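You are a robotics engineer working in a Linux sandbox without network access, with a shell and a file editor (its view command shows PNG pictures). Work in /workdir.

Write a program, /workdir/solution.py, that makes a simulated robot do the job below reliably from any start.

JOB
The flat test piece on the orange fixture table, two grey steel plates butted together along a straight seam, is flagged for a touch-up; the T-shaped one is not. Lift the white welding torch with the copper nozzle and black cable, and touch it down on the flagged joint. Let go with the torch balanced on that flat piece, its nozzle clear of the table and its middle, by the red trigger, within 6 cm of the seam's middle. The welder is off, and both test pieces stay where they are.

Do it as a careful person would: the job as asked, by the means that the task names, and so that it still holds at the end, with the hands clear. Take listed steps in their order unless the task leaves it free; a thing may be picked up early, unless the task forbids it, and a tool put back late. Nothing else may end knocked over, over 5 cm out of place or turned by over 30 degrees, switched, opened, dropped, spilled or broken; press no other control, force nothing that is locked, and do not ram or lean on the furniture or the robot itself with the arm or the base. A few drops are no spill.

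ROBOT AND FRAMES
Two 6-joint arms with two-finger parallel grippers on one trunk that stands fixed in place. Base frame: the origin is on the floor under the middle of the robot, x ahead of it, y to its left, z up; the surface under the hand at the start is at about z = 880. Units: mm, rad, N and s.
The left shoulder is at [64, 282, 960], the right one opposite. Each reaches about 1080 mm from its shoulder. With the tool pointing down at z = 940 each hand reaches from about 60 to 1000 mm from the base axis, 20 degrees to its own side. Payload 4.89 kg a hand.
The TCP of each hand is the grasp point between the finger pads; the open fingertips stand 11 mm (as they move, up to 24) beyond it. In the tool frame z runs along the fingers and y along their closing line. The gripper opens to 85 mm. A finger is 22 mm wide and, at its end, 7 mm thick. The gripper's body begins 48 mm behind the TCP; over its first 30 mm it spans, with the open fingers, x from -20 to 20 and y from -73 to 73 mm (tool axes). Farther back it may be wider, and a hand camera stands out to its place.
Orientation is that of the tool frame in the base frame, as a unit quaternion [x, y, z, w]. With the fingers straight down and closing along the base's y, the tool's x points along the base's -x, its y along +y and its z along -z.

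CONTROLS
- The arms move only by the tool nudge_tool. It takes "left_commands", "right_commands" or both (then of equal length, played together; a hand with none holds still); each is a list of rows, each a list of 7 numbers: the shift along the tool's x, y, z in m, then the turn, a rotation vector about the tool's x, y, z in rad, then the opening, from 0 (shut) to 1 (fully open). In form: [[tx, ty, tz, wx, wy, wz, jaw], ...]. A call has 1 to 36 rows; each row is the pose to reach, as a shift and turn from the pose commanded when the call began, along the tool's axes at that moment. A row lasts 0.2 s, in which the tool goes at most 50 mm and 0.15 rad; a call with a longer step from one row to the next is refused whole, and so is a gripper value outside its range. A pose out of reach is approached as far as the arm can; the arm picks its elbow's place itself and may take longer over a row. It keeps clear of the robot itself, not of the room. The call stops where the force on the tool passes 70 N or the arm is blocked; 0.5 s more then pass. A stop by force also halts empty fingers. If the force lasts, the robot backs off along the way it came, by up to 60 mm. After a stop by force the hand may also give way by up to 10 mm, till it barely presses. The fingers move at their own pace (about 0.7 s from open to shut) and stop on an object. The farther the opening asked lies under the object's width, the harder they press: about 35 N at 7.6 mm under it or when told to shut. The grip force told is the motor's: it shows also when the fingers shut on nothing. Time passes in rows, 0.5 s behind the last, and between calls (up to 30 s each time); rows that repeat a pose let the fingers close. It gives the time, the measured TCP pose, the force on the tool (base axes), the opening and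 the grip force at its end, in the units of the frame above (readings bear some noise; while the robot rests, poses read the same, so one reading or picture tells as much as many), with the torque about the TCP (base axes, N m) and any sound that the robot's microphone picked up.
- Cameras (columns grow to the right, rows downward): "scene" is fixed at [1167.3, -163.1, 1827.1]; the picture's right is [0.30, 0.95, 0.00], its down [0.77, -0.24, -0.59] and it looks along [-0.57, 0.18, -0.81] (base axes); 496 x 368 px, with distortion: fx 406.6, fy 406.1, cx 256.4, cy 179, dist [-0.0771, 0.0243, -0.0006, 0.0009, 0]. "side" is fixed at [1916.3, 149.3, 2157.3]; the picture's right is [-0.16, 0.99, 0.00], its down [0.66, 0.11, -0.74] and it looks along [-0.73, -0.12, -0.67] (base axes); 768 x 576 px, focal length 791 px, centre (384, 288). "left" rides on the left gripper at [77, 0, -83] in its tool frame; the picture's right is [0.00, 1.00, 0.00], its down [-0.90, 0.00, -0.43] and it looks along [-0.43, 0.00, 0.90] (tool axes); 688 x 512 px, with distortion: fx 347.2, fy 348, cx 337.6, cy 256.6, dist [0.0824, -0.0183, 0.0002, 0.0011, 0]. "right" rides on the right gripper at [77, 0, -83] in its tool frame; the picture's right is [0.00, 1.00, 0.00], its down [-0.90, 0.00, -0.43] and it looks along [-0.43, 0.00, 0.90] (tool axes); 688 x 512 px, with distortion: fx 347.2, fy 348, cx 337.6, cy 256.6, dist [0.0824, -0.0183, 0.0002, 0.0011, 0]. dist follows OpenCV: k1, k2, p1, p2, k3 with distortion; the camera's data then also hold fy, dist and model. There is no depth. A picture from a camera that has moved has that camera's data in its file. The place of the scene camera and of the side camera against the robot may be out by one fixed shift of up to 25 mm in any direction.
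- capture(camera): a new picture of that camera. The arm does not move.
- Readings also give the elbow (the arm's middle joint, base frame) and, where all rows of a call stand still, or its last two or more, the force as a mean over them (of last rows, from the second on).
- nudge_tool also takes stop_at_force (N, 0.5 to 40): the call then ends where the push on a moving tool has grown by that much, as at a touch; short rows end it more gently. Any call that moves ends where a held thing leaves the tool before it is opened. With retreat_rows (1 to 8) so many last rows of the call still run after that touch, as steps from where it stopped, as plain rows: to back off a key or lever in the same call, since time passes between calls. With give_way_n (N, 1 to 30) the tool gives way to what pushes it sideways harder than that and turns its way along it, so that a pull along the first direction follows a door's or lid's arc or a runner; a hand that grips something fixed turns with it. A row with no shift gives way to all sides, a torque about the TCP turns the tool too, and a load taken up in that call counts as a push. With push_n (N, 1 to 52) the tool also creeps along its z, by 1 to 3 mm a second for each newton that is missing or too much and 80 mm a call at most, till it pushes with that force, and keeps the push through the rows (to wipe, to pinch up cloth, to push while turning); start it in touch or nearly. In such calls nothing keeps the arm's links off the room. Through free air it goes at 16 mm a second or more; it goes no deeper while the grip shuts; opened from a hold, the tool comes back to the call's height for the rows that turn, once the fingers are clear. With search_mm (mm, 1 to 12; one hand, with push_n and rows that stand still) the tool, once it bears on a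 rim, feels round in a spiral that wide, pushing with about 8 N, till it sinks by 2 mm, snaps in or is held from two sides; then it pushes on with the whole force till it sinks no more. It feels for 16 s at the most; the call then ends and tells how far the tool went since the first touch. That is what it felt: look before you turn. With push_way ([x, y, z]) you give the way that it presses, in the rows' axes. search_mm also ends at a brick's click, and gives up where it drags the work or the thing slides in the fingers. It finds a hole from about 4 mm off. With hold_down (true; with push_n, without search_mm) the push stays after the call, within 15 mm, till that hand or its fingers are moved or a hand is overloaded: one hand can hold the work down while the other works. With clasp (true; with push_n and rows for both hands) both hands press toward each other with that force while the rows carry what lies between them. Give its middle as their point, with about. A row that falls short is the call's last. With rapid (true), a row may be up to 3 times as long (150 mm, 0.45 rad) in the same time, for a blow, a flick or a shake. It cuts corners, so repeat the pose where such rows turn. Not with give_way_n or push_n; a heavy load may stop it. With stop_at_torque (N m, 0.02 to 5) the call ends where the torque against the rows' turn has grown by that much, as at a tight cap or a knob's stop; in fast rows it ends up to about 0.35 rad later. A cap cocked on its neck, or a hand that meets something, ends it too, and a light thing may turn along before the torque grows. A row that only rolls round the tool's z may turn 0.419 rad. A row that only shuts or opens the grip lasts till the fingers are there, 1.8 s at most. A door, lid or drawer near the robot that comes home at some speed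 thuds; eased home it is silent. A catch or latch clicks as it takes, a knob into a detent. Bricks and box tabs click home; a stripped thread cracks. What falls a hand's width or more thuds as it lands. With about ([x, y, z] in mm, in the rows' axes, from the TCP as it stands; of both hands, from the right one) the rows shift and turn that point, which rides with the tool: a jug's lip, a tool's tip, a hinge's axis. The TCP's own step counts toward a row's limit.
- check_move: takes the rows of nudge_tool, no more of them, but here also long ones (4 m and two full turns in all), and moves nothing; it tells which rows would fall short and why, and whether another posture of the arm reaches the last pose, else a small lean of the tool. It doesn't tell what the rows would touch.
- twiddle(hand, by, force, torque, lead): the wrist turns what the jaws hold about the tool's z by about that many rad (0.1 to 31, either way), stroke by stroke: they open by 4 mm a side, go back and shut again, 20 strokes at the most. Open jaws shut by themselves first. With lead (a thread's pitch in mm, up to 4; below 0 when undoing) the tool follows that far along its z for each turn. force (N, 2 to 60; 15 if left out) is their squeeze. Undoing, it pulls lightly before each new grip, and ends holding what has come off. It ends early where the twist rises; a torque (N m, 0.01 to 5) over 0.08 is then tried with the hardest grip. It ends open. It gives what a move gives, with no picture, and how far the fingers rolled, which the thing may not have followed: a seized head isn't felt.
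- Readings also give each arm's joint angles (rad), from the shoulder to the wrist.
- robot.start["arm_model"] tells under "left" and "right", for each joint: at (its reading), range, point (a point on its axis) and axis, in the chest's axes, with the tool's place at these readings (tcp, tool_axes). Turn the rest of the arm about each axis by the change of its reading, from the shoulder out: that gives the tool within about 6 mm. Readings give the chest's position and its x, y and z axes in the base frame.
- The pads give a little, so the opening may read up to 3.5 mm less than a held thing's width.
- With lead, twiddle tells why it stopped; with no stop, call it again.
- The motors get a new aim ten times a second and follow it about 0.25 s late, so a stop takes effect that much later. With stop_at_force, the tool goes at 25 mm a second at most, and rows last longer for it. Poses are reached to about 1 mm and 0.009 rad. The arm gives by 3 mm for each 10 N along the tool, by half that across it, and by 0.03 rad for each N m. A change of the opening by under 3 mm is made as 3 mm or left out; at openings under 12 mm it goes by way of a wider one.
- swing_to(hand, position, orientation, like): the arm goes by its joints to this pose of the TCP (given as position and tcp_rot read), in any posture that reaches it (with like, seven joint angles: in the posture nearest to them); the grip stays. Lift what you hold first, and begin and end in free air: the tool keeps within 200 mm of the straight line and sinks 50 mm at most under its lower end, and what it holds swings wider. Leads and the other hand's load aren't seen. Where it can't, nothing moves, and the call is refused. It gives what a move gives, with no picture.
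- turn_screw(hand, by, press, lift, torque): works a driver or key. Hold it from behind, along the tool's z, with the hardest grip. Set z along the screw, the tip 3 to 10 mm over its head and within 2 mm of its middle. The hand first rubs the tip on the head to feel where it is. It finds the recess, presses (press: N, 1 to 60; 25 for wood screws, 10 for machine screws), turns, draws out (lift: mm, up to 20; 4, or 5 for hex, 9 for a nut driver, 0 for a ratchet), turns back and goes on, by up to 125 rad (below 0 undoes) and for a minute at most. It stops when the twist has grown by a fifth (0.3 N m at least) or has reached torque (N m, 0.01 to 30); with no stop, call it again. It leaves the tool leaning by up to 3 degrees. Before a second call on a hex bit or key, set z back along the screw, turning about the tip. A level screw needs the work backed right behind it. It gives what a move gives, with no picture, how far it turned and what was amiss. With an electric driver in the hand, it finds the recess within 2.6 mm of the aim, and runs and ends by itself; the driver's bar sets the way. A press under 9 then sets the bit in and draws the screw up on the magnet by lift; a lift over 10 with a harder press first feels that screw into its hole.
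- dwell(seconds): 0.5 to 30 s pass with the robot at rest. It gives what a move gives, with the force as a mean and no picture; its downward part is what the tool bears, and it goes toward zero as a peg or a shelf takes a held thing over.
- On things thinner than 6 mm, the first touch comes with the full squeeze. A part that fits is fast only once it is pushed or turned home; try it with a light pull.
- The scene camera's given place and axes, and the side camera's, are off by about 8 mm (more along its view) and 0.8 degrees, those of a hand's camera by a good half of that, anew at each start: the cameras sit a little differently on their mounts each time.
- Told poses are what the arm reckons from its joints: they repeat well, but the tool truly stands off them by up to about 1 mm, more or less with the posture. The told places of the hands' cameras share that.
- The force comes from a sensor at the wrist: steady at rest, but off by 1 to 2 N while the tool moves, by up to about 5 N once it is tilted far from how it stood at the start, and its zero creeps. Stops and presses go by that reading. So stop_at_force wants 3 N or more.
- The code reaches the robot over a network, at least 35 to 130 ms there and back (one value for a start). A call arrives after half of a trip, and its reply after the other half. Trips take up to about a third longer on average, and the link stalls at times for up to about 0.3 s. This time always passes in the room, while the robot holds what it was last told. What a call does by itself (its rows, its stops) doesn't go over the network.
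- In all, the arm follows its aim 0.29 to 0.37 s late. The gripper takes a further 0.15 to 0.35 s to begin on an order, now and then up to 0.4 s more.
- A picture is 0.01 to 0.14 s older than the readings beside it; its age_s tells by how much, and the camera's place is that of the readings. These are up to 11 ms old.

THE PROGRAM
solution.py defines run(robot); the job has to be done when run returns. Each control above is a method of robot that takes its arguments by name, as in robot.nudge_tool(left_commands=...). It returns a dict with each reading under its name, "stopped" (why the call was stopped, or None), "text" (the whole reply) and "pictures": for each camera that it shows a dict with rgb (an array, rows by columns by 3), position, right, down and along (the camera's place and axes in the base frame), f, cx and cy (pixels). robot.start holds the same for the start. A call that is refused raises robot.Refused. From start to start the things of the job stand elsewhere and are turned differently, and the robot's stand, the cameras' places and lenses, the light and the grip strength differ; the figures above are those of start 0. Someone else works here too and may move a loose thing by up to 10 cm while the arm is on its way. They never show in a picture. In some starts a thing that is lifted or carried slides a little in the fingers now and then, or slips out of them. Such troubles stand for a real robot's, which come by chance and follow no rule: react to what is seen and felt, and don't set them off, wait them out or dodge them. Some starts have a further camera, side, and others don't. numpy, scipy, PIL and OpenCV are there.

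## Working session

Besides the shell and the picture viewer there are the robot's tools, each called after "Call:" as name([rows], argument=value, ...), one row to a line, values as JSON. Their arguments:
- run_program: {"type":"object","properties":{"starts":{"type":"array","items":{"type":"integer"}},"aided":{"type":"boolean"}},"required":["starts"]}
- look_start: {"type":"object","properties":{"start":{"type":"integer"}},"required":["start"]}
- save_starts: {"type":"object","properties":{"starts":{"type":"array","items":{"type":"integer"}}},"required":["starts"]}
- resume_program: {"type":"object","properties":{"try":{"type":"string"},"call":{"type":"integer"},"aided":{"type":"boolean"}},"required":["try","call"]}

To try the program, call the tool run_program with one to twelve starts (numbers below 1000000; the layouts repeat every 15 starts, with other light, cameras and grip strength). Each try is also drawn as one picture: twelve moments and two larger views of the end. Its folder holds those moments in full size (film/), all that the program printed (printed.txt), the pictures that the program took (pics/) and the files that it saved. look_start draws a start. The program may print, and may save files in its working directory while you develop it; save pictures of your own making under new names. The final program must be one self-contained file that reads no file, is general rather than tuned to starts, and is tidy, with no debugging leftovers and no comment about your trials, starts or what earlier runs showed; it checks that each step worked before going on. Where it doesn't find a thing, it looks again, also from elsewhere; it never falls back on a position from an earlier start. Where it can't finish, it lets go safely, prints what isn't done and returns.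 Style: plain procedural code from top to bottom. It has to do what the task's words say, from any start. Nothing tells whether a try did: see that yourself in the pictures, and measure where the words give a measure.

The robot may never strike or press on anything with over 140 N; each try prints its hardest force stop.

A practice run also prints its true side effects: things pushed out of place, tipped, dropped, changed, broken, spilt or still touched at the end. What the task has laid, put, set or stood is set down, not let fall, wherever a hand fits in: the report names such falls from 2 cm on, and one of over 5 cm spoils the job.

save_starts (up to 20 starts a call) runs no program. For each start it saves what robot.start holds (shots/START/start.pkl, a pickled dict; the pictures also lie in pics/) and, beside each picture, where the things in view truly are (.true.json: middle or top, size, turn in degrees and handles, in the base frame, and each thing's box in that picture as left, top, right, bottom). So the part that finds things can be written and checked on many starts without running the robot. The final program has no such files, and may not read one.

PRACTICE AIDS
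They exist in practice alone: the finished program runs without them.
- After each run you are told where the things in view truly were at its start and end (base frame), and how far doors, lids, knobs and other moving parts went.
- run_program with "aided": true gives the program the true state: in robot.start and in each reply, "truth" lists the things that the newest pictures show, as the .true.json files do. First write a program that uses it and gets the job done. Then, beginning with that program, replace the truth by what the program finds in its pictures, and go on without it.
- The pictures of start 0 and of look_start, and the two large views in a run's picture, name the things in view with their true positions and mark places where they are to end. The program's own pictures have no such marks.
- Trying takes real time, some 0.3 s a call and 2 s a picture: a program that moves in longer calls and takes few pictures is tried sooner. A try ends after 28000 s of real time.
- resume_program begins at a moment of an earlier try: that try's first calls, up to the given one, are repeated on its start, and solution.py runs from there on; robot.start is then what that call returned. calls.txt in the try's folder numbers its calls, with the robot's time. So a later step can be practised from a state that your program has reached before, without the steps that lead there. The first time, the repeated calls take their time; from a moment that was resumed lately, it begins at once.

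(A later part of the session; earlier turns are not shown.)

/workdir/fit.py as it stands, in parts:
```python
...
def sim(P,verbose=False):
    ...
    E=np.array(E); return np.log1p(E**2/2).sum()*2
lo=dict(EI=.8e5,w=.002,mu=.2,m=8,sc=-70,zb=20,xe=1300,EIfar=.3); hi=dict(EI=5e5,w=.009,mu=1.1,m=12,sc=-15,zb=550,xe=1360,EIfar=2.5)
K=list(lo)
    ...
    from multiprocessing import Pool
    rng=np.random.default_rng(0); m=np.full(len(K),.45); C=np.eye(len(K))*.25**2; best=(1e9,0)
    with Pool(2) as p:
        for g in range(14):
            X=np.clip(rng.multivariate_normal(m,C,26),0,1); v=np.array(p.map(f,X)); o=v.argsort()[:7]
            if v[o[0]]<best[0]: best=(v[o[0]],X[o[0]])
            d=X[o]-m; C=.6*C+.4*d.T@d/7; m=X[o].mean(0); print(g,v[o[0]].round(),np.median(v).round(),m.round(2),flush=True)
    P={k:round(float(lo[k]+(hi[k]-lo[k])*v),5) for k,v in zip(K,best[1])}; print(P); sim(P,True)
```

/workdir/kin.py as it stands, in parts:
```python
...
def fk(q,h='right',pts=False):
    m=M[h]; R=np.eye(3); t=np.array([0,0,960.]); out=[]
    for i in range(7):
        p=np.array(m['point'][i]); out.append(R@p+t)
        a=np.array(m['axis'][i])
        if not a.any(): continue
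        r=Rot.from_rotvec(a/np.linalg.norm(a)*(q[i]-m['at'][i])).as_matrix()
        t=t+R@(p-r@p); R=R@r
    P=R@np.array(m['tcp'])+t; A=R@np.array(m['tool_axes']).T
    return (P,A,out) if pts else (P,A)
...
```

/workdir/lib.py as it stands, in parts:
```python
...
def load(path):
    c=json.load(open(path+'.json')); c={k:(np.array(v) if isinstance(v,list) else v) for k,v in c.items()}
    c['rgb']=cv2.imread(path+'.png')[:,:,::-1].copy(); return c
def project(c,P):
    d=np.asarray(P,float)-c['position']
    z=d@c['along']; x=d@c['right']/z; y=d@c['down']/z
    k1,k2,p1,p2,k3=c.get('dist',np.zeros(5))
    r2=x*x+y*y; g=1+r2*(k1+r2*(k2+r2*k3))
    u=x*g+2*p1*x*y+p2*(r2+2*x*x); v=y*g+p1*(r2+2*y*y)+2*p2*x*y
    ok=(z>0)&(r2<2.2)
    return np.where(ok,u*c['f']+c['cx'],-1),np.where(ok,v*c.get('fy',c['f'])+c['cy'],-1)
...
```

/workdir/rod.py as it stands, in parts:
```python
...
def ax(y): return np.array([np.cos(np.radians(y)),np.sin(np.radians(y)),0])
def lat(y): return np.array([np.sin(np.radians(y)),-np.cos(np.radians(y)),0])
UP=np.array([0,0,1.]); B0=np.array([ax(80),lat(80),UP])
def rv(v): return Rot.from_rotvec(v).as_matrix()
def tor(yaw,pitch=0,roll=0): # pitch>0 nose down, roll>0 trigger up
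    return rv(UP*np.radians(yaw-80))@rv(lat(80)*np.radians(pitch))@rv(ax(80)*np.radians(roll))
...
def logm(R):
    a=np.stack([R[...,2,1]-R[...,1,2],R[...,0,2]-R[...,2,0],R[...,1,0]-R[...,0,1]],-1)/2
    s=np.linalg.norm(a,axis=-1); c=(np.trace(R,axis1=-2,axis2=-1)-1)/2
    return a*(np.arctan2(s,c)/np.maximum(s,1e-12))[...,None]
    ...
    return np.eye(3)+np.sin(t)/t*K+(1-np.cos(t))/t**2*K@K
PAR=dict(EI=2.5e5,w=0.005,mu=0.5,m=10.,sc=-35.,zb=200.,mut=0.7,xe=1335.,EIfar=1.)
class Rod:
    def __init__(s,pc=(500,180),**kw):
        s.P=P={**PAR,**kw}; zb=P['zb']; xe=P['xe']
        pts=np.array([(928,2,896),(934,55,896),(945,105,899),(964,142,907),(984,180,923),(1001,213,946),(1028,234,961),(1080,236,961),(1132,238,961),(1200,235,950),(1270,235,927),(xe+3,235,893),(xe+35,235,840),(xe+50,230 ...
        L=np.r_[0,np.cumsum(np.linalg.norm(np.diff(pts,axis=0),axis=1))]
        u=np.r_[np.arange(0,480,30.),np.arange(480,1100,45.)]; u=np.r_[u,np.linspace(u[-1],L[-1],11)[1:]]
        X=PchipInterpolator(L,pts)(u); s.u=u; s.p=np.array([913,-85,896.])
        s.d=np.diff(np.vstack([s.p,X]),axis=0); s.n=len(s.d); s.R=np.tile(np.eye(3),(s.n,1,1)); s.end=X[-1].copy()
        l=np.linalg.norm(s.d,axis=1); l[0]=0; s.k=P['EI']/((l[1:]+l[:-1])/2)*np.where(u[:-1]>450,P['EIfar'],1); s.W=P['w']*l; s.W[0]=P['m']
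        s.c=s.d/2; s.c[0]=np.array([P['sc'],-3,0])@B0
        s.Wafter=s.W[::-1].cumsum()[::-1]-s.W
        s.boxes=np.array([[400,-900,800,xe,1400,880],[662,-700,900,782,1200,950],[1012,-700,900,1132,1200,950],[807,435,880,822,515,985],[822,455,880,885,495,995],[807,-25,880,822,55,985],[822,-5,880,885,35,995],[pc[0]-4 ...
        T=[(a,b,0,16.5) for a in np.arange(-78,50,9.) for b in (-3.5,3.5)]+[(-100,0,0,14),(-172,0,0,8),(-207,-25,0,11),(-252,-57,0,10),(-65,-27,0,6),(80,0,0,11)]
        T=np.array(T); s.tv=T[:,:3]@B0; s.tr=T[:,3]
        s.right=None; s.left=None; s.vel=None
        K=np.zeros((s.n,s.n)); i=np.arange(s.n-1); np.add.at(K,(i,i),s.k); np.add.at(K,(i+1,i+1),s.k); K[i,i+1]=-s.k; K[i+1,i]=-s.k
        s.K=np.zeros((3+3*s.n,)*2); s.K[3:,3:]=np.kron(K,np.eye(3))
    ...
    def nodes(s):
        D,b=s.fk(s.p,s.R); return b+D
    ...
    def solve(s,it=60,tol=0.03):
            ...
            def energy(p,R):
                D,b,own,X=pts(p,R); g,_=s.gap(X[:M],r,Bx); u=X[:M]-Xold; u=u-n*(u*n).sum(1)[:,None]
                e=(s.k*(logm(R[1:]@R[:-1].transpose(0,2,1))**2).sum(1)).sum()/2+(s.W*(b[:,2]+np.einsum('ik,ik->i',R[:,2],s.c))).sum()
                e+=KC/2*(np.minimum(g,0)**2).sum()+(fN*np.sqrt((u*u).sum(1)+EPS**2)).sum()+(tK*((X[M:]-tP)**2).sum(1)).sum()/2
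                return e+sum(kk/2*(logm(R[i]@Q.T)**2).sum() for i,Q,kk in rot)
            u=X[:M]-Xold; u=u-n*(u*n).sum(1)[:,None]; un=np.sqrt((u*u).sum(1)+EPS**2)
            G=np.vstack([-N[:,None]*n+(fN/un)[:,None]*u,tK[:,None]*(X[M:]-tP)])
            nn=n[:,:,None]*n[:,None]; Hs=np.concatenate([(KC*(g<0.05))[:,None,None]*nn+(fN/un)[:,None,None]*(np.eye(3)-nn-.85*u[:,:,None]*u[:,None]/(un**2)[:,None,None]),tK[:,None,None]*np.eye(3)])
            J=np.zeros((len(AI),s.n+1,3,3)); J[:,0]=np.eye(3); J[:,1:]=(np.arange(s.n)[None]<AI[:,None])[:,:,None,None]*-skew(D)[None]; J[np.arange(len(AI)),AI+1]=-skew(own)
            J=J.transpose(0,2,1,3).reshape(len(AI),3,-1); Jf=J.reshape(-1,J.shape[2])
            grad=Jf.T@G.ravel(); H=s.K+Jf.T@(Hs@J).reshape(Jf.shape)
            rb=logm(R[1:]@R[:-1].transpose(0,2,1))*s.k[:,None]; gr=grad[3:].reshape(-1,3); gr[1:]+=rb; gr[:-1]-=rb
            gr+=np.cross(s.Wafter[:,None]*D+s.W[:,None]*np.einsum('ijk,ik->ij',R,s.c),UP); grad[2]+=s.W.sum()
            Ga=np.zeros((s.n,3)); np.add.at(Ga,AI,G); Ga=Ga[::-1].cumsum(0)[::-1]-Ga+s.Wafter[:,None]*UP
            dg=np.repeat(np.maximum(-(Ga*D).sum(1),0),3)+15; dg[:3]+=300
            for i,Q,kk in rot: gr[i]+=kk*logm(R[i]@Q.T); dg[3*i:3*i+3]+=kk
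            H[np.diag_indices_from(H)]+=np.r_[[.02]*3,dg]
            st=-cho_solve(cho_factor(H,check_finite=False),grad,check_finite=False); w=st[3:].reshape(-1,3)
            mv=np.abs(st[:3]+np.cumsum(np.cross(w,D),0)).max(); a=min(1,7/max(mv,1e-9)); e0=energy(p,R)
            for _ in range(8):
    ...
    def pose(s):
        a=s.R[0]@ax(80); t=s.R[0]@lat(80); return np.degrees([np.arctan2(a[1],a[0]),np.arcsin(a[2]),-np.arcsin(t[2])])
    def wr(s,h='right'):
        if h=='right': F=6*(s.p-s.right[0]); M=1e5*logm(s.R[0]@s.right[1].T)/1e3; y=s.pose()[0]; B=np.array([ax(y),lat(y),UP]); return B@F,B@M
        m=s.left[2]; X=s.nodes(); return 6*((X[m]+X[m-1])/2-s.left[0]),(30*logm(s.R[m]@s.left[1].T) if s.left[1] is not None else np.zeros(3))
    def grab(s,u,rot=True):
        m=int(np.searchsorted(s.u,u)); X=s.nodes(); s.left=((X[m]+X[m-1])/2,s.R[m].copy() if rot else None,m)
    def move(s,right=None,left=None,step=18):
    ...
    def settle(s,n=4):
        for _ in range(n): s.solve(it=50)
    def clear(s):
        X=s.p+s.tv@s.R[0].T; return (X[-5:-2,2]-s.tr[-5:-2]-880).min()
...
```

```bash
cd /workdir && python3 - <<'EOF'
s=open('rod.py').read()
s=s.replace("xe=1335.,EIfar=1.)","xe=1335.,EIfar=1.,EImid=1.,gam=1.,tc=-3.)")
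s=s.replace("np.where(u[:-1]>450,P['EIfar'],1)","np.interp(u[:-1],[120,330,600],[1,P['EImid'],P['EIfar']])")
s=s.replace("np.array([P['sc'],-3,0])","np.array([P['sc'],P['tc'],0])")
s=s.replace("        s.right=None; s.left=None; s.vel=None\n","        s.right=None; s.left=None; t=s.d/np.linalg.norm(s.d,axis=1)[:,None]; t=t[1:]+t[:-1]; s.t=t/np.linalg.norm(t,axis=1)[:,None]; s.g=P['gam']-1\n")
s=s.replace("e=(s.k*(logm(R[1:]@R[:-1].transpose(0,2,1))**2).sum(1)).sum()/2+","q=logm(R[:-1].transpose(0,2,1)@R[1:]); e=(s.k*((q*q).sum(1)+s.g*(q*s.t).sum(1)**2)).sum()/2+")
s=s.replace("rb=logm(R[1:]@R[:-1].transpose(0,2,1))*s.k[:,None];","q=logm(R[:-1].transpose(0,2,1)@R[1:]); kq=s.k[:,None]*(q+s.g*s.t*(q*s.t).sum(1)[:,None]); kq=kq+np.cross(q,kq)/2+np.cross(q,np.cross(q,kq))/12; rb=np.einsum('ijk,ik->ij',R[:-1],kq)\n            tw=np.einsum('ijk,ik->ij',R[:-1],s.t); TT=(s.g*s.k)[:,None,None]*tw[:,:,None]*tw[:,None]; H4=np.zeros((s.n+1,s.n+1,3,3)); ii=np.arange(1,s.n); H4[ii,ii]+=TT; H4[ii+1,ii+1]+=TT; H4[ii,ii+1]-=TT; H4[ii+1,ii]-=TT; H+=H4.transpose(0,2,1,3).reshape(H.shape)\n           ")
open('rod.py','w').write(s)
s=open('fit.py').read()
s=s.replace("lo=dict(EI=.8e5,w=.002,mu=.2,m=8,sc=-70,zb=20,xe=1300,EIfar=.3); hi=dict(EI=5e5,w=.009,mu=1.1,m=12,sc=-15,zb=550,xe=1360,EIfar=2.5)","lo=dict(EI=.5e5,w=.0008,mu=.2,m=10,sc=-45,zb=20,xe=1300,EIfar=.3,EImid=.3,gam=.5,tc=-8); hi=dict(EI=3.5e5,w=.004,mu=.8,m=12.5,sc=-15,zb=500,xe=1360,EIfar=2.2,EImid=2,gam=5,tc=0)")
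s=s.replace("np.full(len(K),.45); C=np.eye(len(K))*.25**2","np.full(len(K),.42); C=np.eye(len(K))*.2**2").replace("range(14)","range(26)").replace("; print(g,v[o[0]].round(),np.median(v).round(),m.round(2),flush=True)","; g%5 or print(g,v[o[0]].round(),np.median(v).round(),m.round(2),flush=True)")
open('fit.py','w').write(s)
EOF
time timeout 575 python3 fit.py | cut -c1-190
```

```text
0 75.0 121.0 [0.41 0.44 0.36 0.34 0.27 0.25 0.6  0.43 0.36 0.31 0.44]
5 60.0 81.0 [0.44 0.28 0.49 0.39 0.31 0.33 0.53 0.34 0.21 0.51 0.68]
10 57.0 63.0 [0.54 0.37 0.45 0.36 0.25 0.52 0.52 0.18 0.14 0.42 0.63]
15 51.0 54.0 [0.62 0.39 0.51 0.32 0.06 0.65 0.49 0.11 0.07 0.43 0.78]
real	9m35.008s
user	0m0.327s
sys	0m0.070s
```

```bash
cd /workdir && sed -i "s/^PAR=dict.*/PAR=dict(EI=2.36e5,w=.00205,mu=.5,m=10.8,sc=-43.,zb=332.,mut=.7,xe=1329.,EIfar=.51,EImid=.42,gam=2.4,tc=-1.8)/" rod.py && time python3 -c "
import fit; print(fit.sim({},True))" | cut -c1-190
```

```text
         H 914,-85,945 ypr 80,1,1 kink 1040,234,989 top 989 clr 51 F 0.3,0.8,-12.2 M 0.14,0.08,-0.20 <> [  0.2   1.3 -12.3] [ 0.19  0.02 -0.33] None
         H 893,-86,1019 ypr 73,3,3 kink 1056,221,1047 top 1047 clr 119 F 0.6,0.8,-13.1 M 0.28,-0.21,-0.15 <> [  0.5   0.6 -13.4] [ 0.3  -0.22 -0.12] None
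         H 840,-61,1023 ypr 55,3,4 kink 1078,196,1049 top 1049 clr 123 F 0.5,0.2,-13.0 M 0.28,-0.23,0.08 <> [  0.7   0.2 -13.2] [ 0.24 -0.29  0.11] None
         H 742,1,1024 ypr 40,2,6 kink 1039,191,1039 top 1039 clr 129 F 2.8,1.7,-13.5 M 0.26,-0.33,-0.17 <> [  2.9   1.3 -13.2] [ 0.19 -0.33 -0.08] None
         H 605,89,1019 ypr 28,2,8 kink 937,209,1031 top 1031 clr 125 F 8.5,4.6,-13.9 M 0.23,-0.41,-0.65 <> [ 11.2   5.6 -13.8] [ 0.23 -0.32 -0.73] None
         H 454,170,1000 ypr 27,4,10 kink 787,276,1042 top 1042 clr 99 F 7.6,4.5,-12.7 M 0.22,-0.15,-0.65 <> [  8.1   3.9 -12.2] [ 0.29  0.06 -0.42] None
         H 455,170,955 ypr 27,8,10 kink 784,275,1022 top 1022 clr 41 F 7.0,4.1,-12.2 M 0.25,-0.12,-0.57 <> [  7.8   3.3 -11.9] [ 0.21 -0.02 -0.38] None
[ 850.88634752  243.14453505 1014.69771107] 360.0
         H 455,170,980 ypr 27,8,10 kink 785,269,1047 top 1047 clr 66 F 6.1,4.4,-12.3 M 0.27,-0.11,-0.64 | L 0.9,0.8,-0.6 M 0.05,0.07,-0.05 <> [ 12.    4.6 -11.3] [ 0.39 -0.04 -0.33] (-2, -1.
         H 483,269,980 ypr 58,7,9 kink 705,528,1050 top 1050 clr 68 F 4.0,0.4,-12.4 M 0.01,-0.08,0.03 | L 5.7,-6.6,-0.3 M -0.14,0.00,0.24 <> [  7.3   1.3 -12.1] [-0.03 -0.13  0.18] (3.1, -10
         H 514,367,979 ypr 88,7,8 kink 572,700,1052 top 1052 clr 67 F 4.1,-1.9,-12.2 M -0.18,-0.05,0.42 | L 9.2,-7.2,-0.6 M -0.05,-0.12,0.56 <> [  3.7  -2.  -12.2] [-0.31  0.01  0.57] (8.6, 
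         H 585,338,969 ypr 88,7,8 kink 640,672,1041 top 1065 clr 57 F 3.7,-2.2,-12.4 M -0.19,-0.07,0.49 | L 4.6,-4.8,1.1 M -0.11,-0.28,0.57 <> [  3.7  -1.9 -12.1] [-0.3  -0.1   0.56] (5.6, -
         H 585,338,915 ypr 88,5,8 kink 641,671,986 top 1027 clr 9 F 4.1,-1.9,-11.7 M -0.20,0.11,0.43 | L 4.2,-5.2,0.8 M -0.09,-0.41,0.60 <> [  3.1  -1.9 -12.2] [-0.28 -0.    0.6 ] (5.4, -5.2
Lrel     H 587,336,906 ypr 86,1,8 kink 701,629,999 top 1052 clr 13 F 4.1,0.7,-0.0 M -0.21,-0.05,-0.41
free     H 590,335,905 ypr 83,1,-5 kink 699,631,1004 top 1053 clr 7
(649,585,946) (676,621,985) (727,627,1008) (785,613,1018) (841,594,1029) (897,574,1038) (982,542,1053) (1066,522,1040) (1147,516,1001) (1229,509,962) (1305,506,913) (1365,507,848) (1429,502,
[ 1.3 -0.9  2.1  0.4  3.2 -0.   0.2  1.1  1.1]
50.881788142661854
real	0m2.569s
user	0m2.376s
sys	0m0.102s
```

```bash
cd /workdir && cat > srch.py <<'EOF'
from rod import *
import sys,pickle
PCS=[(447,124),(551,199),(545,108),(508,37),(448,55),(550,221),(590,284),(562,271),(471,111),(567,98),(536,279),(472,215),(476,79),(503,180),(481,78)]
def stage(pc,**P):
    r=Rod(pc,**{'tc':-6,**P}); r.settle(); r.right=(r.p.copy(),r.R[0].copy())
    for p,y,pi,ro in [((914,-85,947),80,1,1),((893,-86,1021),73,3,3),((840,-61,1025),55,3,4),((741,1,1026),40,2,6),((603,89,1021),28,2,8)]: r.move((p,tor(y,pi,ro)),step=25)
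    r.pc=np.r_[pc,888.]; return r
def finish(r,Y,sc):
    H=r.pc-sc*ax(Y)-8*lat(Y); H[2]=915
    r.move((H.copy(),tor(Y,2,4))); F,M=r.wr(); H[2]=904.5; r.move((H,tor(Y,0,4)))
    r.right=None; r.settle(6)
    mid=r.p+r.R[0]@(np.array([-85.5,-29.6,0])@B0); I,Bx,N=r.con
    X=r.p+r.tv@r.R[0].T; h=X[:,2]-r.tr-880
    return dict(clr=r.clear(),low=h.min(),dist=np.linalg.norm(mid-r.pc),ypr=r.pose(),F=F,M=M,kink=r.nodes()[9],top=r.nodes()[:30,2].max(),beam=N[(I>0)&(Bx==1)].sum(),push=N[(I>0)&((Bx==3)|(Bx==4))].sum(),moved=np.linalg.norm(r.p-H))
def one(r,q):
    r=copy.deepcopy(r); Y=q['Y']; H=r.pc-q['sc']*ax(Y); H[2]=q['z']
    r.move((H+[q['ox'],q['oy'],0],tor(q['Yo'],5,6)),step=25); pk=np.abs(r.wr()[1][2])
    H[2]=min(q['z'],960); r.move((H,tor(Y,4,5)),step=25)
    return {**finish(r,Y,q['sc']),'pk':pk}
def two(r,q):
    r=copy.deepcopy(r); r.move(((454,170,975),tor(27,7,8)),step=25); r.grab(q['u']); Q=r.left[1]
    Y=q['Y']; H=r.pc-q['sc']*ax(Y); H[2]=985; m=r.left[2]
    v=r.d[:m].sum(0)+r.d[m]/2; G=H+tor(q['Yg'])@v+[0,0,0]; G[2]=1045
    G=H+(G-H)*[q['k'],q['k'],1]
    Ql=rv(UP*np.radians(q['ly']))@rv(np.array([1.,0,0])*np.radians(q['tw']))@Q
    o=np.array([q['ox'],q['oy'],0])
    r.move((H+o,tor(q['Yg'],5,6)),(G+o,Ql),step=25)
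    r.move((H,tor(q['Yg'],5,6)),(G,Ql),step=25); H[2]=925; G[2]=q['gz']
    r.move((H,tor((Y+q['Yg'])/2,4,5)),(G,Ql),step=25); r.left=None; r.settle(3)
    return {**finish(r,Y,q['sc']),'pk':0}
RG={'one':dict(Y=(10,90),Yo=(10,70),sc=(-75,-45),z=(950,1050),ox=(-150,0),oy=(-100,200)),
    'two':dict(Y=(45,95),Yg=(55,115),sc=(-75,-45),u=(220,500),k=(.92,1.0),ly=(-30,50),tw=(-40,40),ox=(-120,0),oy=(-30,150),gz=(962,1020))}
def score(o): return min(o['clr'],o['low']*2.5)-max(0,o['dist']-50)*.5-o['moved']*.1-max(0,o['pk']-1.1)*20
def fmt(o): return ' '.join(f"{k}="+','.join(f'{x:.{2 if k=="M" else 0}f}' for x in np.atleast_1d(v)) for k,v in o.items())
def ev(a):
    try: return globals()[a[1]](a[0],a[2])
    except Exception as e: return None
if __name__=='__main__':
    from multiprocessing import Pool
    rng=np.random.default_rng(1)
    with Pool(2) as p:
      for fam in sys.argv[1].split(','):
        for L in map(int,sys.argv[2].split(',')):
            r=stage(PCS[L]); K=list(RG[fam]); lo,hi=np.array([RG[fam][k] for k in K]).T; al=[]; X=rng.random((60,len(K)))
            for g in range(4):
                Q=[dict(zip(K,lo+(hi-lo)*x)) for x in X]; O=p.map(ev,[(r,fam,q) for q in Q]); al+=[(score(o),x,q,o) for x,q,o in zip(X,Q,O) if o]
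                al.sort(key=lambda a:-a[0]); X=np.clip([al[rng.integers(8)][1]+rng.normal(0,.13,len(K)) for _ in range(30)],0,1)
            print(fam,L,PCS[L])
            for a in al[:3]: print(f'  {a[0]:.0f}',fmt({k:v*(100 if k=='k' else 1) for k,v in a[2].items()}),'->',fmt(a[3]),flush=True)
EOF
(time python3 srch.py one,two 4,13,2,6) > srch1.txt 2>&1; cat srch1.txt
```

```text
Still running in the background as job /tmp/bash_jobs.1000/44d771fdbd12 (pid 2247).
```

```bash
cd /workdir && cat srch1.txt
```

```text
one 4 (448, 55)
  6 Y=64 Yo=52 sc=-70 z=952 ox=-140 oy=189 -> clr=8 low=7 dist=44 ypr=54,1,-3 F=1,2,-11 M=-0.02,0.60,-0.51 kink=706,344,1009 top=1068 beam=2 push=0 moved=12 pk=1
  5 Y=58 Yo=39 sc=-69 z=950 ox=-145 oy=193 -> clr=6 low=6 dist=43 ypr=53,2,-2 F=1,2,-11 M=0.00,0.56,-0.55 kink=712,340,1010 top=1065 beam=2 push=0 moved=7 pk=1
  4 Y=82 Yo=47 sc=-62 z=981 ox=-138 oy=187 -> clr=8 low=7 dist=45 ypr=53,1,-3 F=-0,3,-12 M=0.07,0.57,-1.00 kink=706,330,1009 top=1068 beam=2 push=0 moved=34 pk=1
one 13 (503, 180)
  -4 Y=67 Yo=16 sc=-62 z=1019 ox=-32 oy=196 -> clr=-1 low=-1 dist=44 ypr=56,8,9 F=0,8,-5 M=0.29,1.73,-1.86 kink=774,434,1036 top=1062 beam=5 push=0 moved=22 pk=1
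  -4 Y=56 Yo=37 sc=-75 z=1002 ox=-131 oy=-98 -> clr=-1 low=-1 dist=42 ypr=53,9,13 F=2,4,4 M=0.14,3.17,-0.97 kink=798,420,1039 top=1066 beam=5 push=0 moved=16 pk=1
  -5 Y=68 Yo=28 sc=-61 z=1024 ox=-25 oy=-26 -> clr=-1 low=-1 dist=44 ypr=56,8,9 F=-1,7,-6 M=0.23,1.55,-1.81 kink=776,430,1035 top=1063 beam=5 push=0 moved=23 pk=1
one 2 (545, 108)
  -3 Y=78 Yo=30 sc=-67 z=950 ox=-77 oy=23 -> clr=-0 low=-0 dist=43 ypr=67,8,9 F=-1,8,-6 M=0.27,1.69,-2.04 kink=770,403,1035 top=1063 beam=5 push=0 moved=21 pk=1
  -3 Y=79 Yo=11 sc=-75 z=967 ox=-62 oy=3 -> clr=-0 low=-0 dist=41 ypr=68,8,9 F=-1,8,-6 M=0.25,1.57,-2.04 kink=770,411,1035 top=1062 beam=5 push=0 moved=22 pk=0
  -3 Y=78 Yo=10 sc=-70 z=984 ox=-10 oy=-86 -> clr=-0 low=-0 dist=42 ypr=67,8,10 F=1,10,-4 M=0.32,2.00,-2.35 kink=772,404,1034 top=1059 beam=5 push=0 moved=20 pk=0
one 6 (590, 284)
  47 Y=10 Yo=36 sc=-75 z=996 ox=-22 oy=191 -> clr=70 low=65 dist=83 ypr=19,3,11 F=1,19,270 M=-0.06,4.30,0.51 kink=1003,390,1006 top=1006 beam=0 push=0 moved=62 pk=1
  46 Y=14 Yo=40 sc=-75 z=1002 ox=-21 oy=200 -> clr=68 low=65 dist=83 ypr=21,3,10 F=3,19,269 M=-0.04,4.40,0.39 kink=998,407,1008 top=1008 beam=0 push=0 moved=61 pk=1
  46 Y=10 Yo=27 sc=-75 z=992 ox=-8 oy=134 -> clr=68 low=64 dist=83 ypr=18,3,11 F=2,19,270 M=-0.05,4.26,0.42 kink=1005,381,1010 top=1010 beam=0 push=0 moved=61 pk=1
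two 4 (448, 55)
  13 Y=55 Yg=71 sc=-58 u=500 k=95 ly=49 tw=15 ox=-112 oy=119 gz=978 -> clr=13 low=7 dist=49 ypr=54,0,2 F=2,2,-11 M=0.06,0.53,-0.19 kink=701,343,999 top=1038 beam=1 push=0 moved=2 pk=0
  13 Y=55 Yg=67 sc=-55 u=415 k=95 ly=46 tw=38 ox=-86 oy=114 gz=985 -> clr=13 low=7 dist=51 ypr=54,1,3 F=2,2,-11 M=0.07,0.51,-0.17 kink=700,341,997 top=1034 beam=1 push=0 moved=2 pk=0
  13 Y=55 Yg=76 sc=-60 u=496 k=95 ly=50 tw=19 ox=-104 oy=79 gz=988 -> clr=13 low=7 dist=48 ypr=54,1,2 F=2,2,-11 M=0.05,0.54,-0.20 kink=702,344,1000 top=1040 beam=1 push=0 moved=2 pk=0
two 13 (503, 180)
  11 Y=83 Yg=72 sc=-75 u=500 k=99 ly=29 tw=39 ox=-46 oy=145 gz=973 -> clr=13 low=8 dist=48 ypr=67,-0,-2 F=1,6,-12 M=0.24,0.44,-1.37 kink=692,529,991 top=1039 beam=2 push=0 moved=15 pk=0
  11 Y=81 Yg=74 sc=-75 u=475 k=99 ly=4 tw=35 ox=-46 oy=150 gz=973 -> clr=12 low=7 dist=47 ypr=67,-0,-2 F=1,5,-12 M=0.18,0.43,-1.14 kink=692,529,992 top=1043 beam=2 push=0 moved=13 pk=0
  11 Y=72 Yg=71 sc=-74 u=429 k=92 ly=32 tw=28 ox=-120 oy=150 gz=1004 -> clr=12 low=8 dist=43 ypr=67,0,-1 F=1,3,-11 M=0.06,0.47,-0.68 kink=698,525,997 top=1039 beam=3 push=0 moved=6 pk=0
two 2 (545, 108)
  11 Y=81 Yg=80 sc=-74 u=475 k=93 ly=13 tw=8 ox=-63 oy=150 gz=997 -> clr=11 low=7 dist=45 ypr=75,-0,-4 F=1,3,-11 M=0.01,0.51,-0.70 kink=690,475,993 top=1048 beam=3 push=0 moved=6 pk=0
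  9 Y=91 Yg=65 sc=-54 u=476 k=100 ly=21 tw=40 ox=-46 oy=100 gz=978 -> clr=11 low=7 dist=50 ypr=75,1,0 F=1,8,-12 M=0.34,0.43,-1.89 kink=700,448,999 top=1032 beam=4 push=0 moved=19 pk=0
  9 Y=82 Yg=79 sc=-71 u=489 k=92 ly=20 tw=7 ox=-40 oy=150 gz=996 -> clr=10 low=7 dist=44 ypr=74,0,-4 F=1,3,-11 M=0.03,0.50,-0.75 kink=693,470,998 top=1051 beam=2 push=0 moved=8 pk=0
two 6 (590, 284)
  9 Y=95 Yg=85 sc=-69 u=429 k=100 ly=47 tw=39 ox=-83 oy=109 gz=1020 -> clr=10 low=7 dist=46 ypr=83,0,-3 F=-1,5,-12 M=0.15,0.44,-1.39 kink=696,653,996 top=1031 beam=4 push=0 moved=12 pk=0
  9 Y=90 Yg=89 sc=-72 u=457 k=99 ly=46 tw=33 ox=-98 oy=113 gz=1009 -> clr=10 low=7 dist=44 ypr=83,1,-2 F=-0,4,-12 M=0.06,0.44,-1.08 kink=700,653,999 top=1030 beam=5 push=0 moved=8 pk=0
  8 Y=95 Yg=85 sc=-70 u=412 k=100 ly=26 tw=21 ox=-92 oy=116 gz=1016 -> clr=9 low=7 dist=46 ypr=83,0,-4 F=-1,4,-12 M=0.11,0.45,-1.30 kink=696,654,997 top=1037 beam=4 push=0 moved=12 pk=0

real	10m22.571s
user	19m32.452s
sys	0m0.718s
```

```bash
cd /workdir && cat > map1.py <<'EOF'
from srch import *
def edge(r):
    X=r.nodes(); i=np.argmax(X[:,0]>1329); return np.interp(1329,X[i-1:i+1,0],X[i-1:i+1,1]),np.interp(1329,X[i-1:i+1,0],r.u[i-1:i+1])
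def run(a):
    r,Y,dy,dx=a; r=copy.deepcopy(r); sc=-60
    r.move(((400,190,985),tor(27,7,8)),step=25); r.grab(560,rot=False)
    H=r.pc-sc*ax(Y); H[2]=985; K=H+tor(Y)@(r.d[:10].sum(0))
    G=np.array([K[0]+285+dx,K[1]+dy,1060]); 
    r.move((H+[dx,0,0],tor(Y,5,6)),(G,None),step=25); pk=r.wr('left')[0]
    H[2]=930; G=G+[-dx-np.hypot(285,0)+np.sqrt(max(300**2-dy**2/2,0)),-dy*.3,-40]
    r.move((H,tor(Y,3,5)),(G,None),step=25); r.left=None; r.settle(3)
    o=finish(r,Y,sc); e=edge(r); del o['F'],o['push']
    return f'Y{Y} dy{dy} dx{dx} edge {e[0]:.0f},{e[1]:.0f} pk {pk.round()} '+fmt(o)
if __name__=='__main__':
    from multiprocessing import Pool
    r=stage(PCS[13],tc=-18)
    with Pool(2) as p:
        for s in p.map(run,[(r,Y,dy,dx) for Y in (68,) for dx in (0,-70,-140) for dy in (-100,0,100,200,280)]): print(s)
EOF
python3 map1.py
```

```text
Y68 dy-100 dx0 edge 286,958 pk [ 7. -3. -1.] clr=-7 low=-7 dist=46 ypr=61,5,-7 M=-0.13,0.95,-1.05 kink=737,466,1026 top=1073 beam=5 moved=10
Y68 dy0 dx0 edge 371,949 pk [ 5. -5. -1.] clr=-7 low=-7 dist=45 ypr=62,4,-8 M=-0.13,0.74,-0.80 kink=727,479,1023 top=1068 beam=4 moved=10
Y68 dy100 dx0 edge 458,950 pk [-10. -15.  -4.] clr=-0 low=-0 dist=46 ypr=64,2,-9 M=-0.15,0.52,-0.56 kink=706,501,1007 top=1053 beam=4 moved=5
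Y68 dy200 dx0 edge 508,935 pk [ -97. -102.  -18.] clr=4 low=4 dist=47 ypr=65,2,-5 M=-0.07,0.52,-0.59 kink=707,504,1004 top=1035 beam=4 moved=5
Y68 dy280 dx0 edge 508,935 pk [-194. -235.  -34.] clr=4 low=4 dist=47 ypr=65,2,-5 M=-0.07,0.52,-0.59 kink=707,504,1004 top=1035 beam=4 moved=5
Y68 dy-100 dx-70 edge 377,927 pk [ 7. -3. -0.] clr=-5 low=-5 dist=46 ypr=61,5,-3 M=-0.03,0.93,-1.02 kink=737,472,1024 top=1054 beam=4 moved=11
Y68 dy0 dx-70 edge 436,925 pk [ 5. -5. -1.] clr=-5 low=-5 dist=46 ypr=61,5,-4 M=-0.03,0.79,-0.83 kink=730,482,1021 top=1050 beam=4 moved=11
Y68 dy100 dx-70 edge 487,942 pk [ -8. -16.  -4.] clr=2 low=2 dist=47 ypr=65,2,-7 M=-0.11,0.49,-0.56 kink=706,503,1005 top=1043 beam=4 moved=5
Y68 dy200 dx-70 edge 511,934 pk [ -97. -102.  -18.] clr=4 low=4 dist=47 ypr=65,2,-4 M=-0.06,0.52,-0.59 kink=707,504,1004 top=1033 beam=4 moved=5
Y68 dy280 dx-70 edge 505,935 pk [-193. -236.  -34.] clr=4 low=4 dist=47 ypr=65,2,-5 M=-0.07,0.51,-0.58 kink=707,504,1004 top=1035 beam=4 moved=5
Y68 dy-100 dx-140 edge 426,921 pk [ 5. -2. -0.] clr=-5 low=-5 dist=46 ypr=61,5,-3 M=-0.00,0.88,-0.97 kink=734,478,1022 top=1048 beam=4 moved=11
Y68 dy0 dx-140 edge 471,919 pk [ 4. -5. -0.] clr=-4 low=-4 dist=46 ypr=61,5,-2 M=0.01,0.79,-0.84 kink=729,486,1018 top=1041 beam=4 moved=11
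Y68 dy100 dx-140 edge 514,932 pk [-10. -15.  -3.] clr=4 low=4 dist=47 ypr=65,2,-4 M=-0.05,0.53,-0.60 kink=708,504,1004 top=1032 beam=4 moved=5
Y68 dy200 dx-140 edge 512,933 pk [ -97. -102.  -18.] clr=4 low=4 dist=47 ypr=65,2,-4 M=-0.06,0.53,-0.60 kink=707,504,1004 top=1033 beam=4 moved=5
Y68 dy280 dx-140 edge 503,936 pk [-187. -241.  -37.] clr=4 low=4 dist=47 ypr=65,2,-5 M=-0.08,0.51,-0.58 kink=707,504,1004 top=1036 beam=4 moved=5
```

```bash
cd /workdir && python3 - <<'EOF'
from lib import *
ims=[]
for f,o in [('runs/011_start4/pics/013_left',(-50,-100)),('runs/009_start6/pics/068_left',(0,-50)),('runs/009_start6/pics/071_left',(0,-50))]:
    c=load(f); im=(255*(c['rgb'][:,:,::-1]/255.)**.7).astype('u1'); im=cv2.resize(im,None,fx=2,fy=2,interpolation=cv2.INTER_CUBIC)
    for b in [(1157,435,880,1172,515,985),(1172,455,880,1235,495,995),(807,435,880,822,515,985),(822,455,880,885,495,995)]:
        P=np.array([(x,y,b[5]) for x,y in ((b[0],b[1]),(b[3],b[1]),(b[3],b[4]),(b[0],b[4]))])+[*o,0]
        u,v=project(c,P); cv2.polylines(im,[(np.c_[u,v]*2).astype('i4')],True,(0,255,0),1)
    u,v=project(c,np.array([1000+o[0],475+o[1],960])); x0=int(np.clip(u*2-280,0,1376-560)); y0=int(np.clip(v*2-380,0,1024-620))
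    ims.append(im[y0:y0+620,x0:x0+560])
cv2.imwrite('/tmp/m.png',np.hstack(ims))
EOF
```

```text
(no output)
```

View /tmp/m.png

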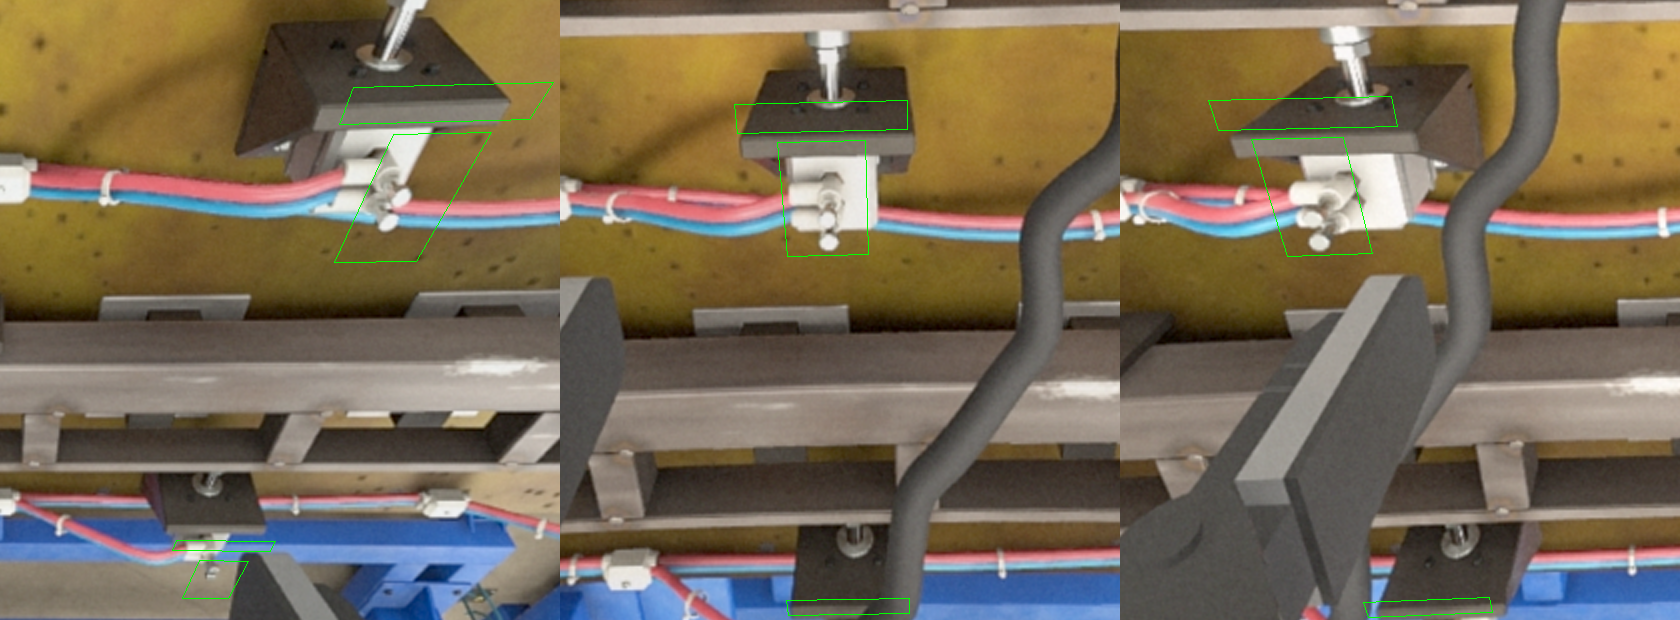

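```bash
cd /workdir && python3 - <<'EOF'
s=open('rod.py').read()
s=s.replace("[807,435,880,822,515,985],[822,455,880,885,495,995],[807,-25,880,822,55,985],[822,-5,880,885,35,995]","[825,433,880,837,517,975],[837,453,880,880,497,962],[1175,433,880,1187,517,975],[1187,453,880,1230,497,962]")
s=s.replace("[-500,-2000,-100,3000,2000,0]]","[-500,-2000,-100,3000,2000,0],[890,820,880,1030,870,1040]]")
open('rod.py','w').write(s)
s=open('srch.py').read()
i=s.index('def two(');j=s.index('def score')
s=s[:i]+'''def two(r,q):
    r=copy.deepcopy(r); r.move(((420,180,975),tor(27,7,8)),step=25); r.grab(q['u']); Q=r.left[1]
    Y=q['Y']; H=r.pc-q['sc']*ax(Y); H[2]=985; m=r.left[2]
    K=H+tor(q['Yg'])@r.d[:10].sum(0); l=(r.u[m]+r.u[m-1])/2-270
    G=K+l*q['k']*ax(q['phi']); G[2]=q['zo']
    Ql=rv(UP*np.radians(q['phi']+10+q['ly']))@rv(np.array([1.,0,0])*np.radians(q['tw']))@Q
    o=np.array([q['ox'],q['oy'],0])
    r.move((H+o,tor(q['Yg'],5,6)),(G+o,Ql),step=25); pk=max(np.abs(r.wr()[1][2]),np.linalg.norm(r.wr('left')[0])/22,abs(r.wr('left')[1][2])/1.1,1.1+(np.linalg.norm((G+o)[:2]-[64,282])-960)/100)
    H[2]=925; G[2]=q['gz']
    r.move((H,tor((Y+q['Yg'])/2,4,5)),(G,Ql),step=25); r.left=None; r.settle(3)
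    o=finish(r,Y,q['sc']); X=r.nodes(); i=np.argmax(X[:,0]>1329)
    return {**o,'pk':pk*100,'ye':np.interp(1329,X[i-1:i+1,0],X[i-1:i+1,1])}
RG={'two':dict(Y=(65,100),Yg=(65,105),sc=(-75,-45),u=(340,560),k=(.8,1.0),phi=(-10,45),ly=(-15,30),tw=(-30,30),ox=(-150,0),oy=(-30,180),zo=(1040,1120),gz=(965,1050))}
'''+s[j:]
s=s.replace("max(0,o['pk']-1.1)*20","max(0,o['pk']-110)*.2").replace("o['moved']*.1","o['moved']*.15").replace("r=stage(PCS[L])","r=stage(PCS[L],tc=-14)").replace("range(4):\n                Q","range(7):\n                Q")
open('srch.py','w').write(s)
EOF
python3 -c "
import fit; print(fit.sim({},True))" | cut -c1-150 | tail -5; timeout 560 python3 srch.py two 6,2
```

```text
Lrel     H 587,336,906 ypr 86,2,8 kink 703,626,1001 top 1059 clr 13 F 4.0,0.6,0.2 M -0.22,0.01,-0.43
free     H 591,335,906 ypr 83,1,-5 kink 703,627,1008 top 1062 clr 4
(652,583,950) (680,618,990) (731,622,1012) (789,606,1023) (844,585,1035) (899,564,1045) (983,530,1062) (1067,508,1051) (1148,498,1013) (1229,488,973) 
[ 1.2 -1.   2.   0.3  3.1  1.1  0.3  0.8  0.5]
52.612295335750055
two 6 (590, 284)
  6 Y=93 Yg=88 sc=-74 u=530 k=98 phi=9 ly=-15 tw=2 ox=-132 oy=0 zo=1120 gz=965 -> clr=7 low=6 dist=46 ypr=83,-1,-10 F=-1,3,-12 M=-0.04,0.46,-1.10 kink=690,660,991 top=1033 beam=5 push=0 moved=7 pk=90 ye=564
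  6 Y=93 Yg=87 sc=-75 u=509 k=100 phi=3 ly=-13 tw=5 ox=-134 oy=12 zo=1120 gz=965 -> clr=7 low=6 dist=46 ypr=83,-1,-10 F=-1,4,-12 M=-0.04,0.46,-1.14 kink=690,660,991 top=1034 beam=5 push=0 moved=8 pk=67 ye=559
  5 Y=95 Yg=78 sc=-65 u=432 k=92 phi=32 ly=-13 tw=30 ox=-30 oy=108 zo=1102 gz=1012 -> clr=7 low=7 dist=45 ypr=83,1,-4 F=-1,6,-12 M=0.13,0.42,-1.62 kink=703,645,1000 top=1021 beam=6 push=0 moved=14 pk=95 ye=583
two 2 (545, 108)
  11 Y=82 Yg=65 sc=-56 u=560 k=86 phi=20 ly=6 tw=29 ox=-115 oy=91 zo=1111 gz=980 -> clr=13 low=8 dist=50 ypr=75,0,1 F=3,6,-12 M=0.19,0.34,-1.32 kink=693,462,988 top=1004 beam=5 push=0 moved=9 pk=105 ye=554
  11 Y=83 Yg=72 sc=-67 u=560 k=91 phi=9 ly=11 tw=10 ox=-91 oy=117 zo=1116 gz=968 -> clr=12 low=8 dist=46 ypr=75,0,-1 F=2,5,-12 M=0.14,0.37,-1.16 kink=691,474,987 top=1014 beam=4 push=0 moved=8 pk=96 ye=556
  11 Y=84 Yg=65 sc=-64 u=560 k=86 phi=22 ly=-2 tw=-1 ox=-95 oy=170 zo=1078 gz=970 -> clr=13 low=8 dist=47 ypr=75,0,0 F=3,6,-12 M=0.20,0.36,-1.42 kink=692,470,987 top=1007 beam=5 push=0 moved=10 pk=97 ye=553
```

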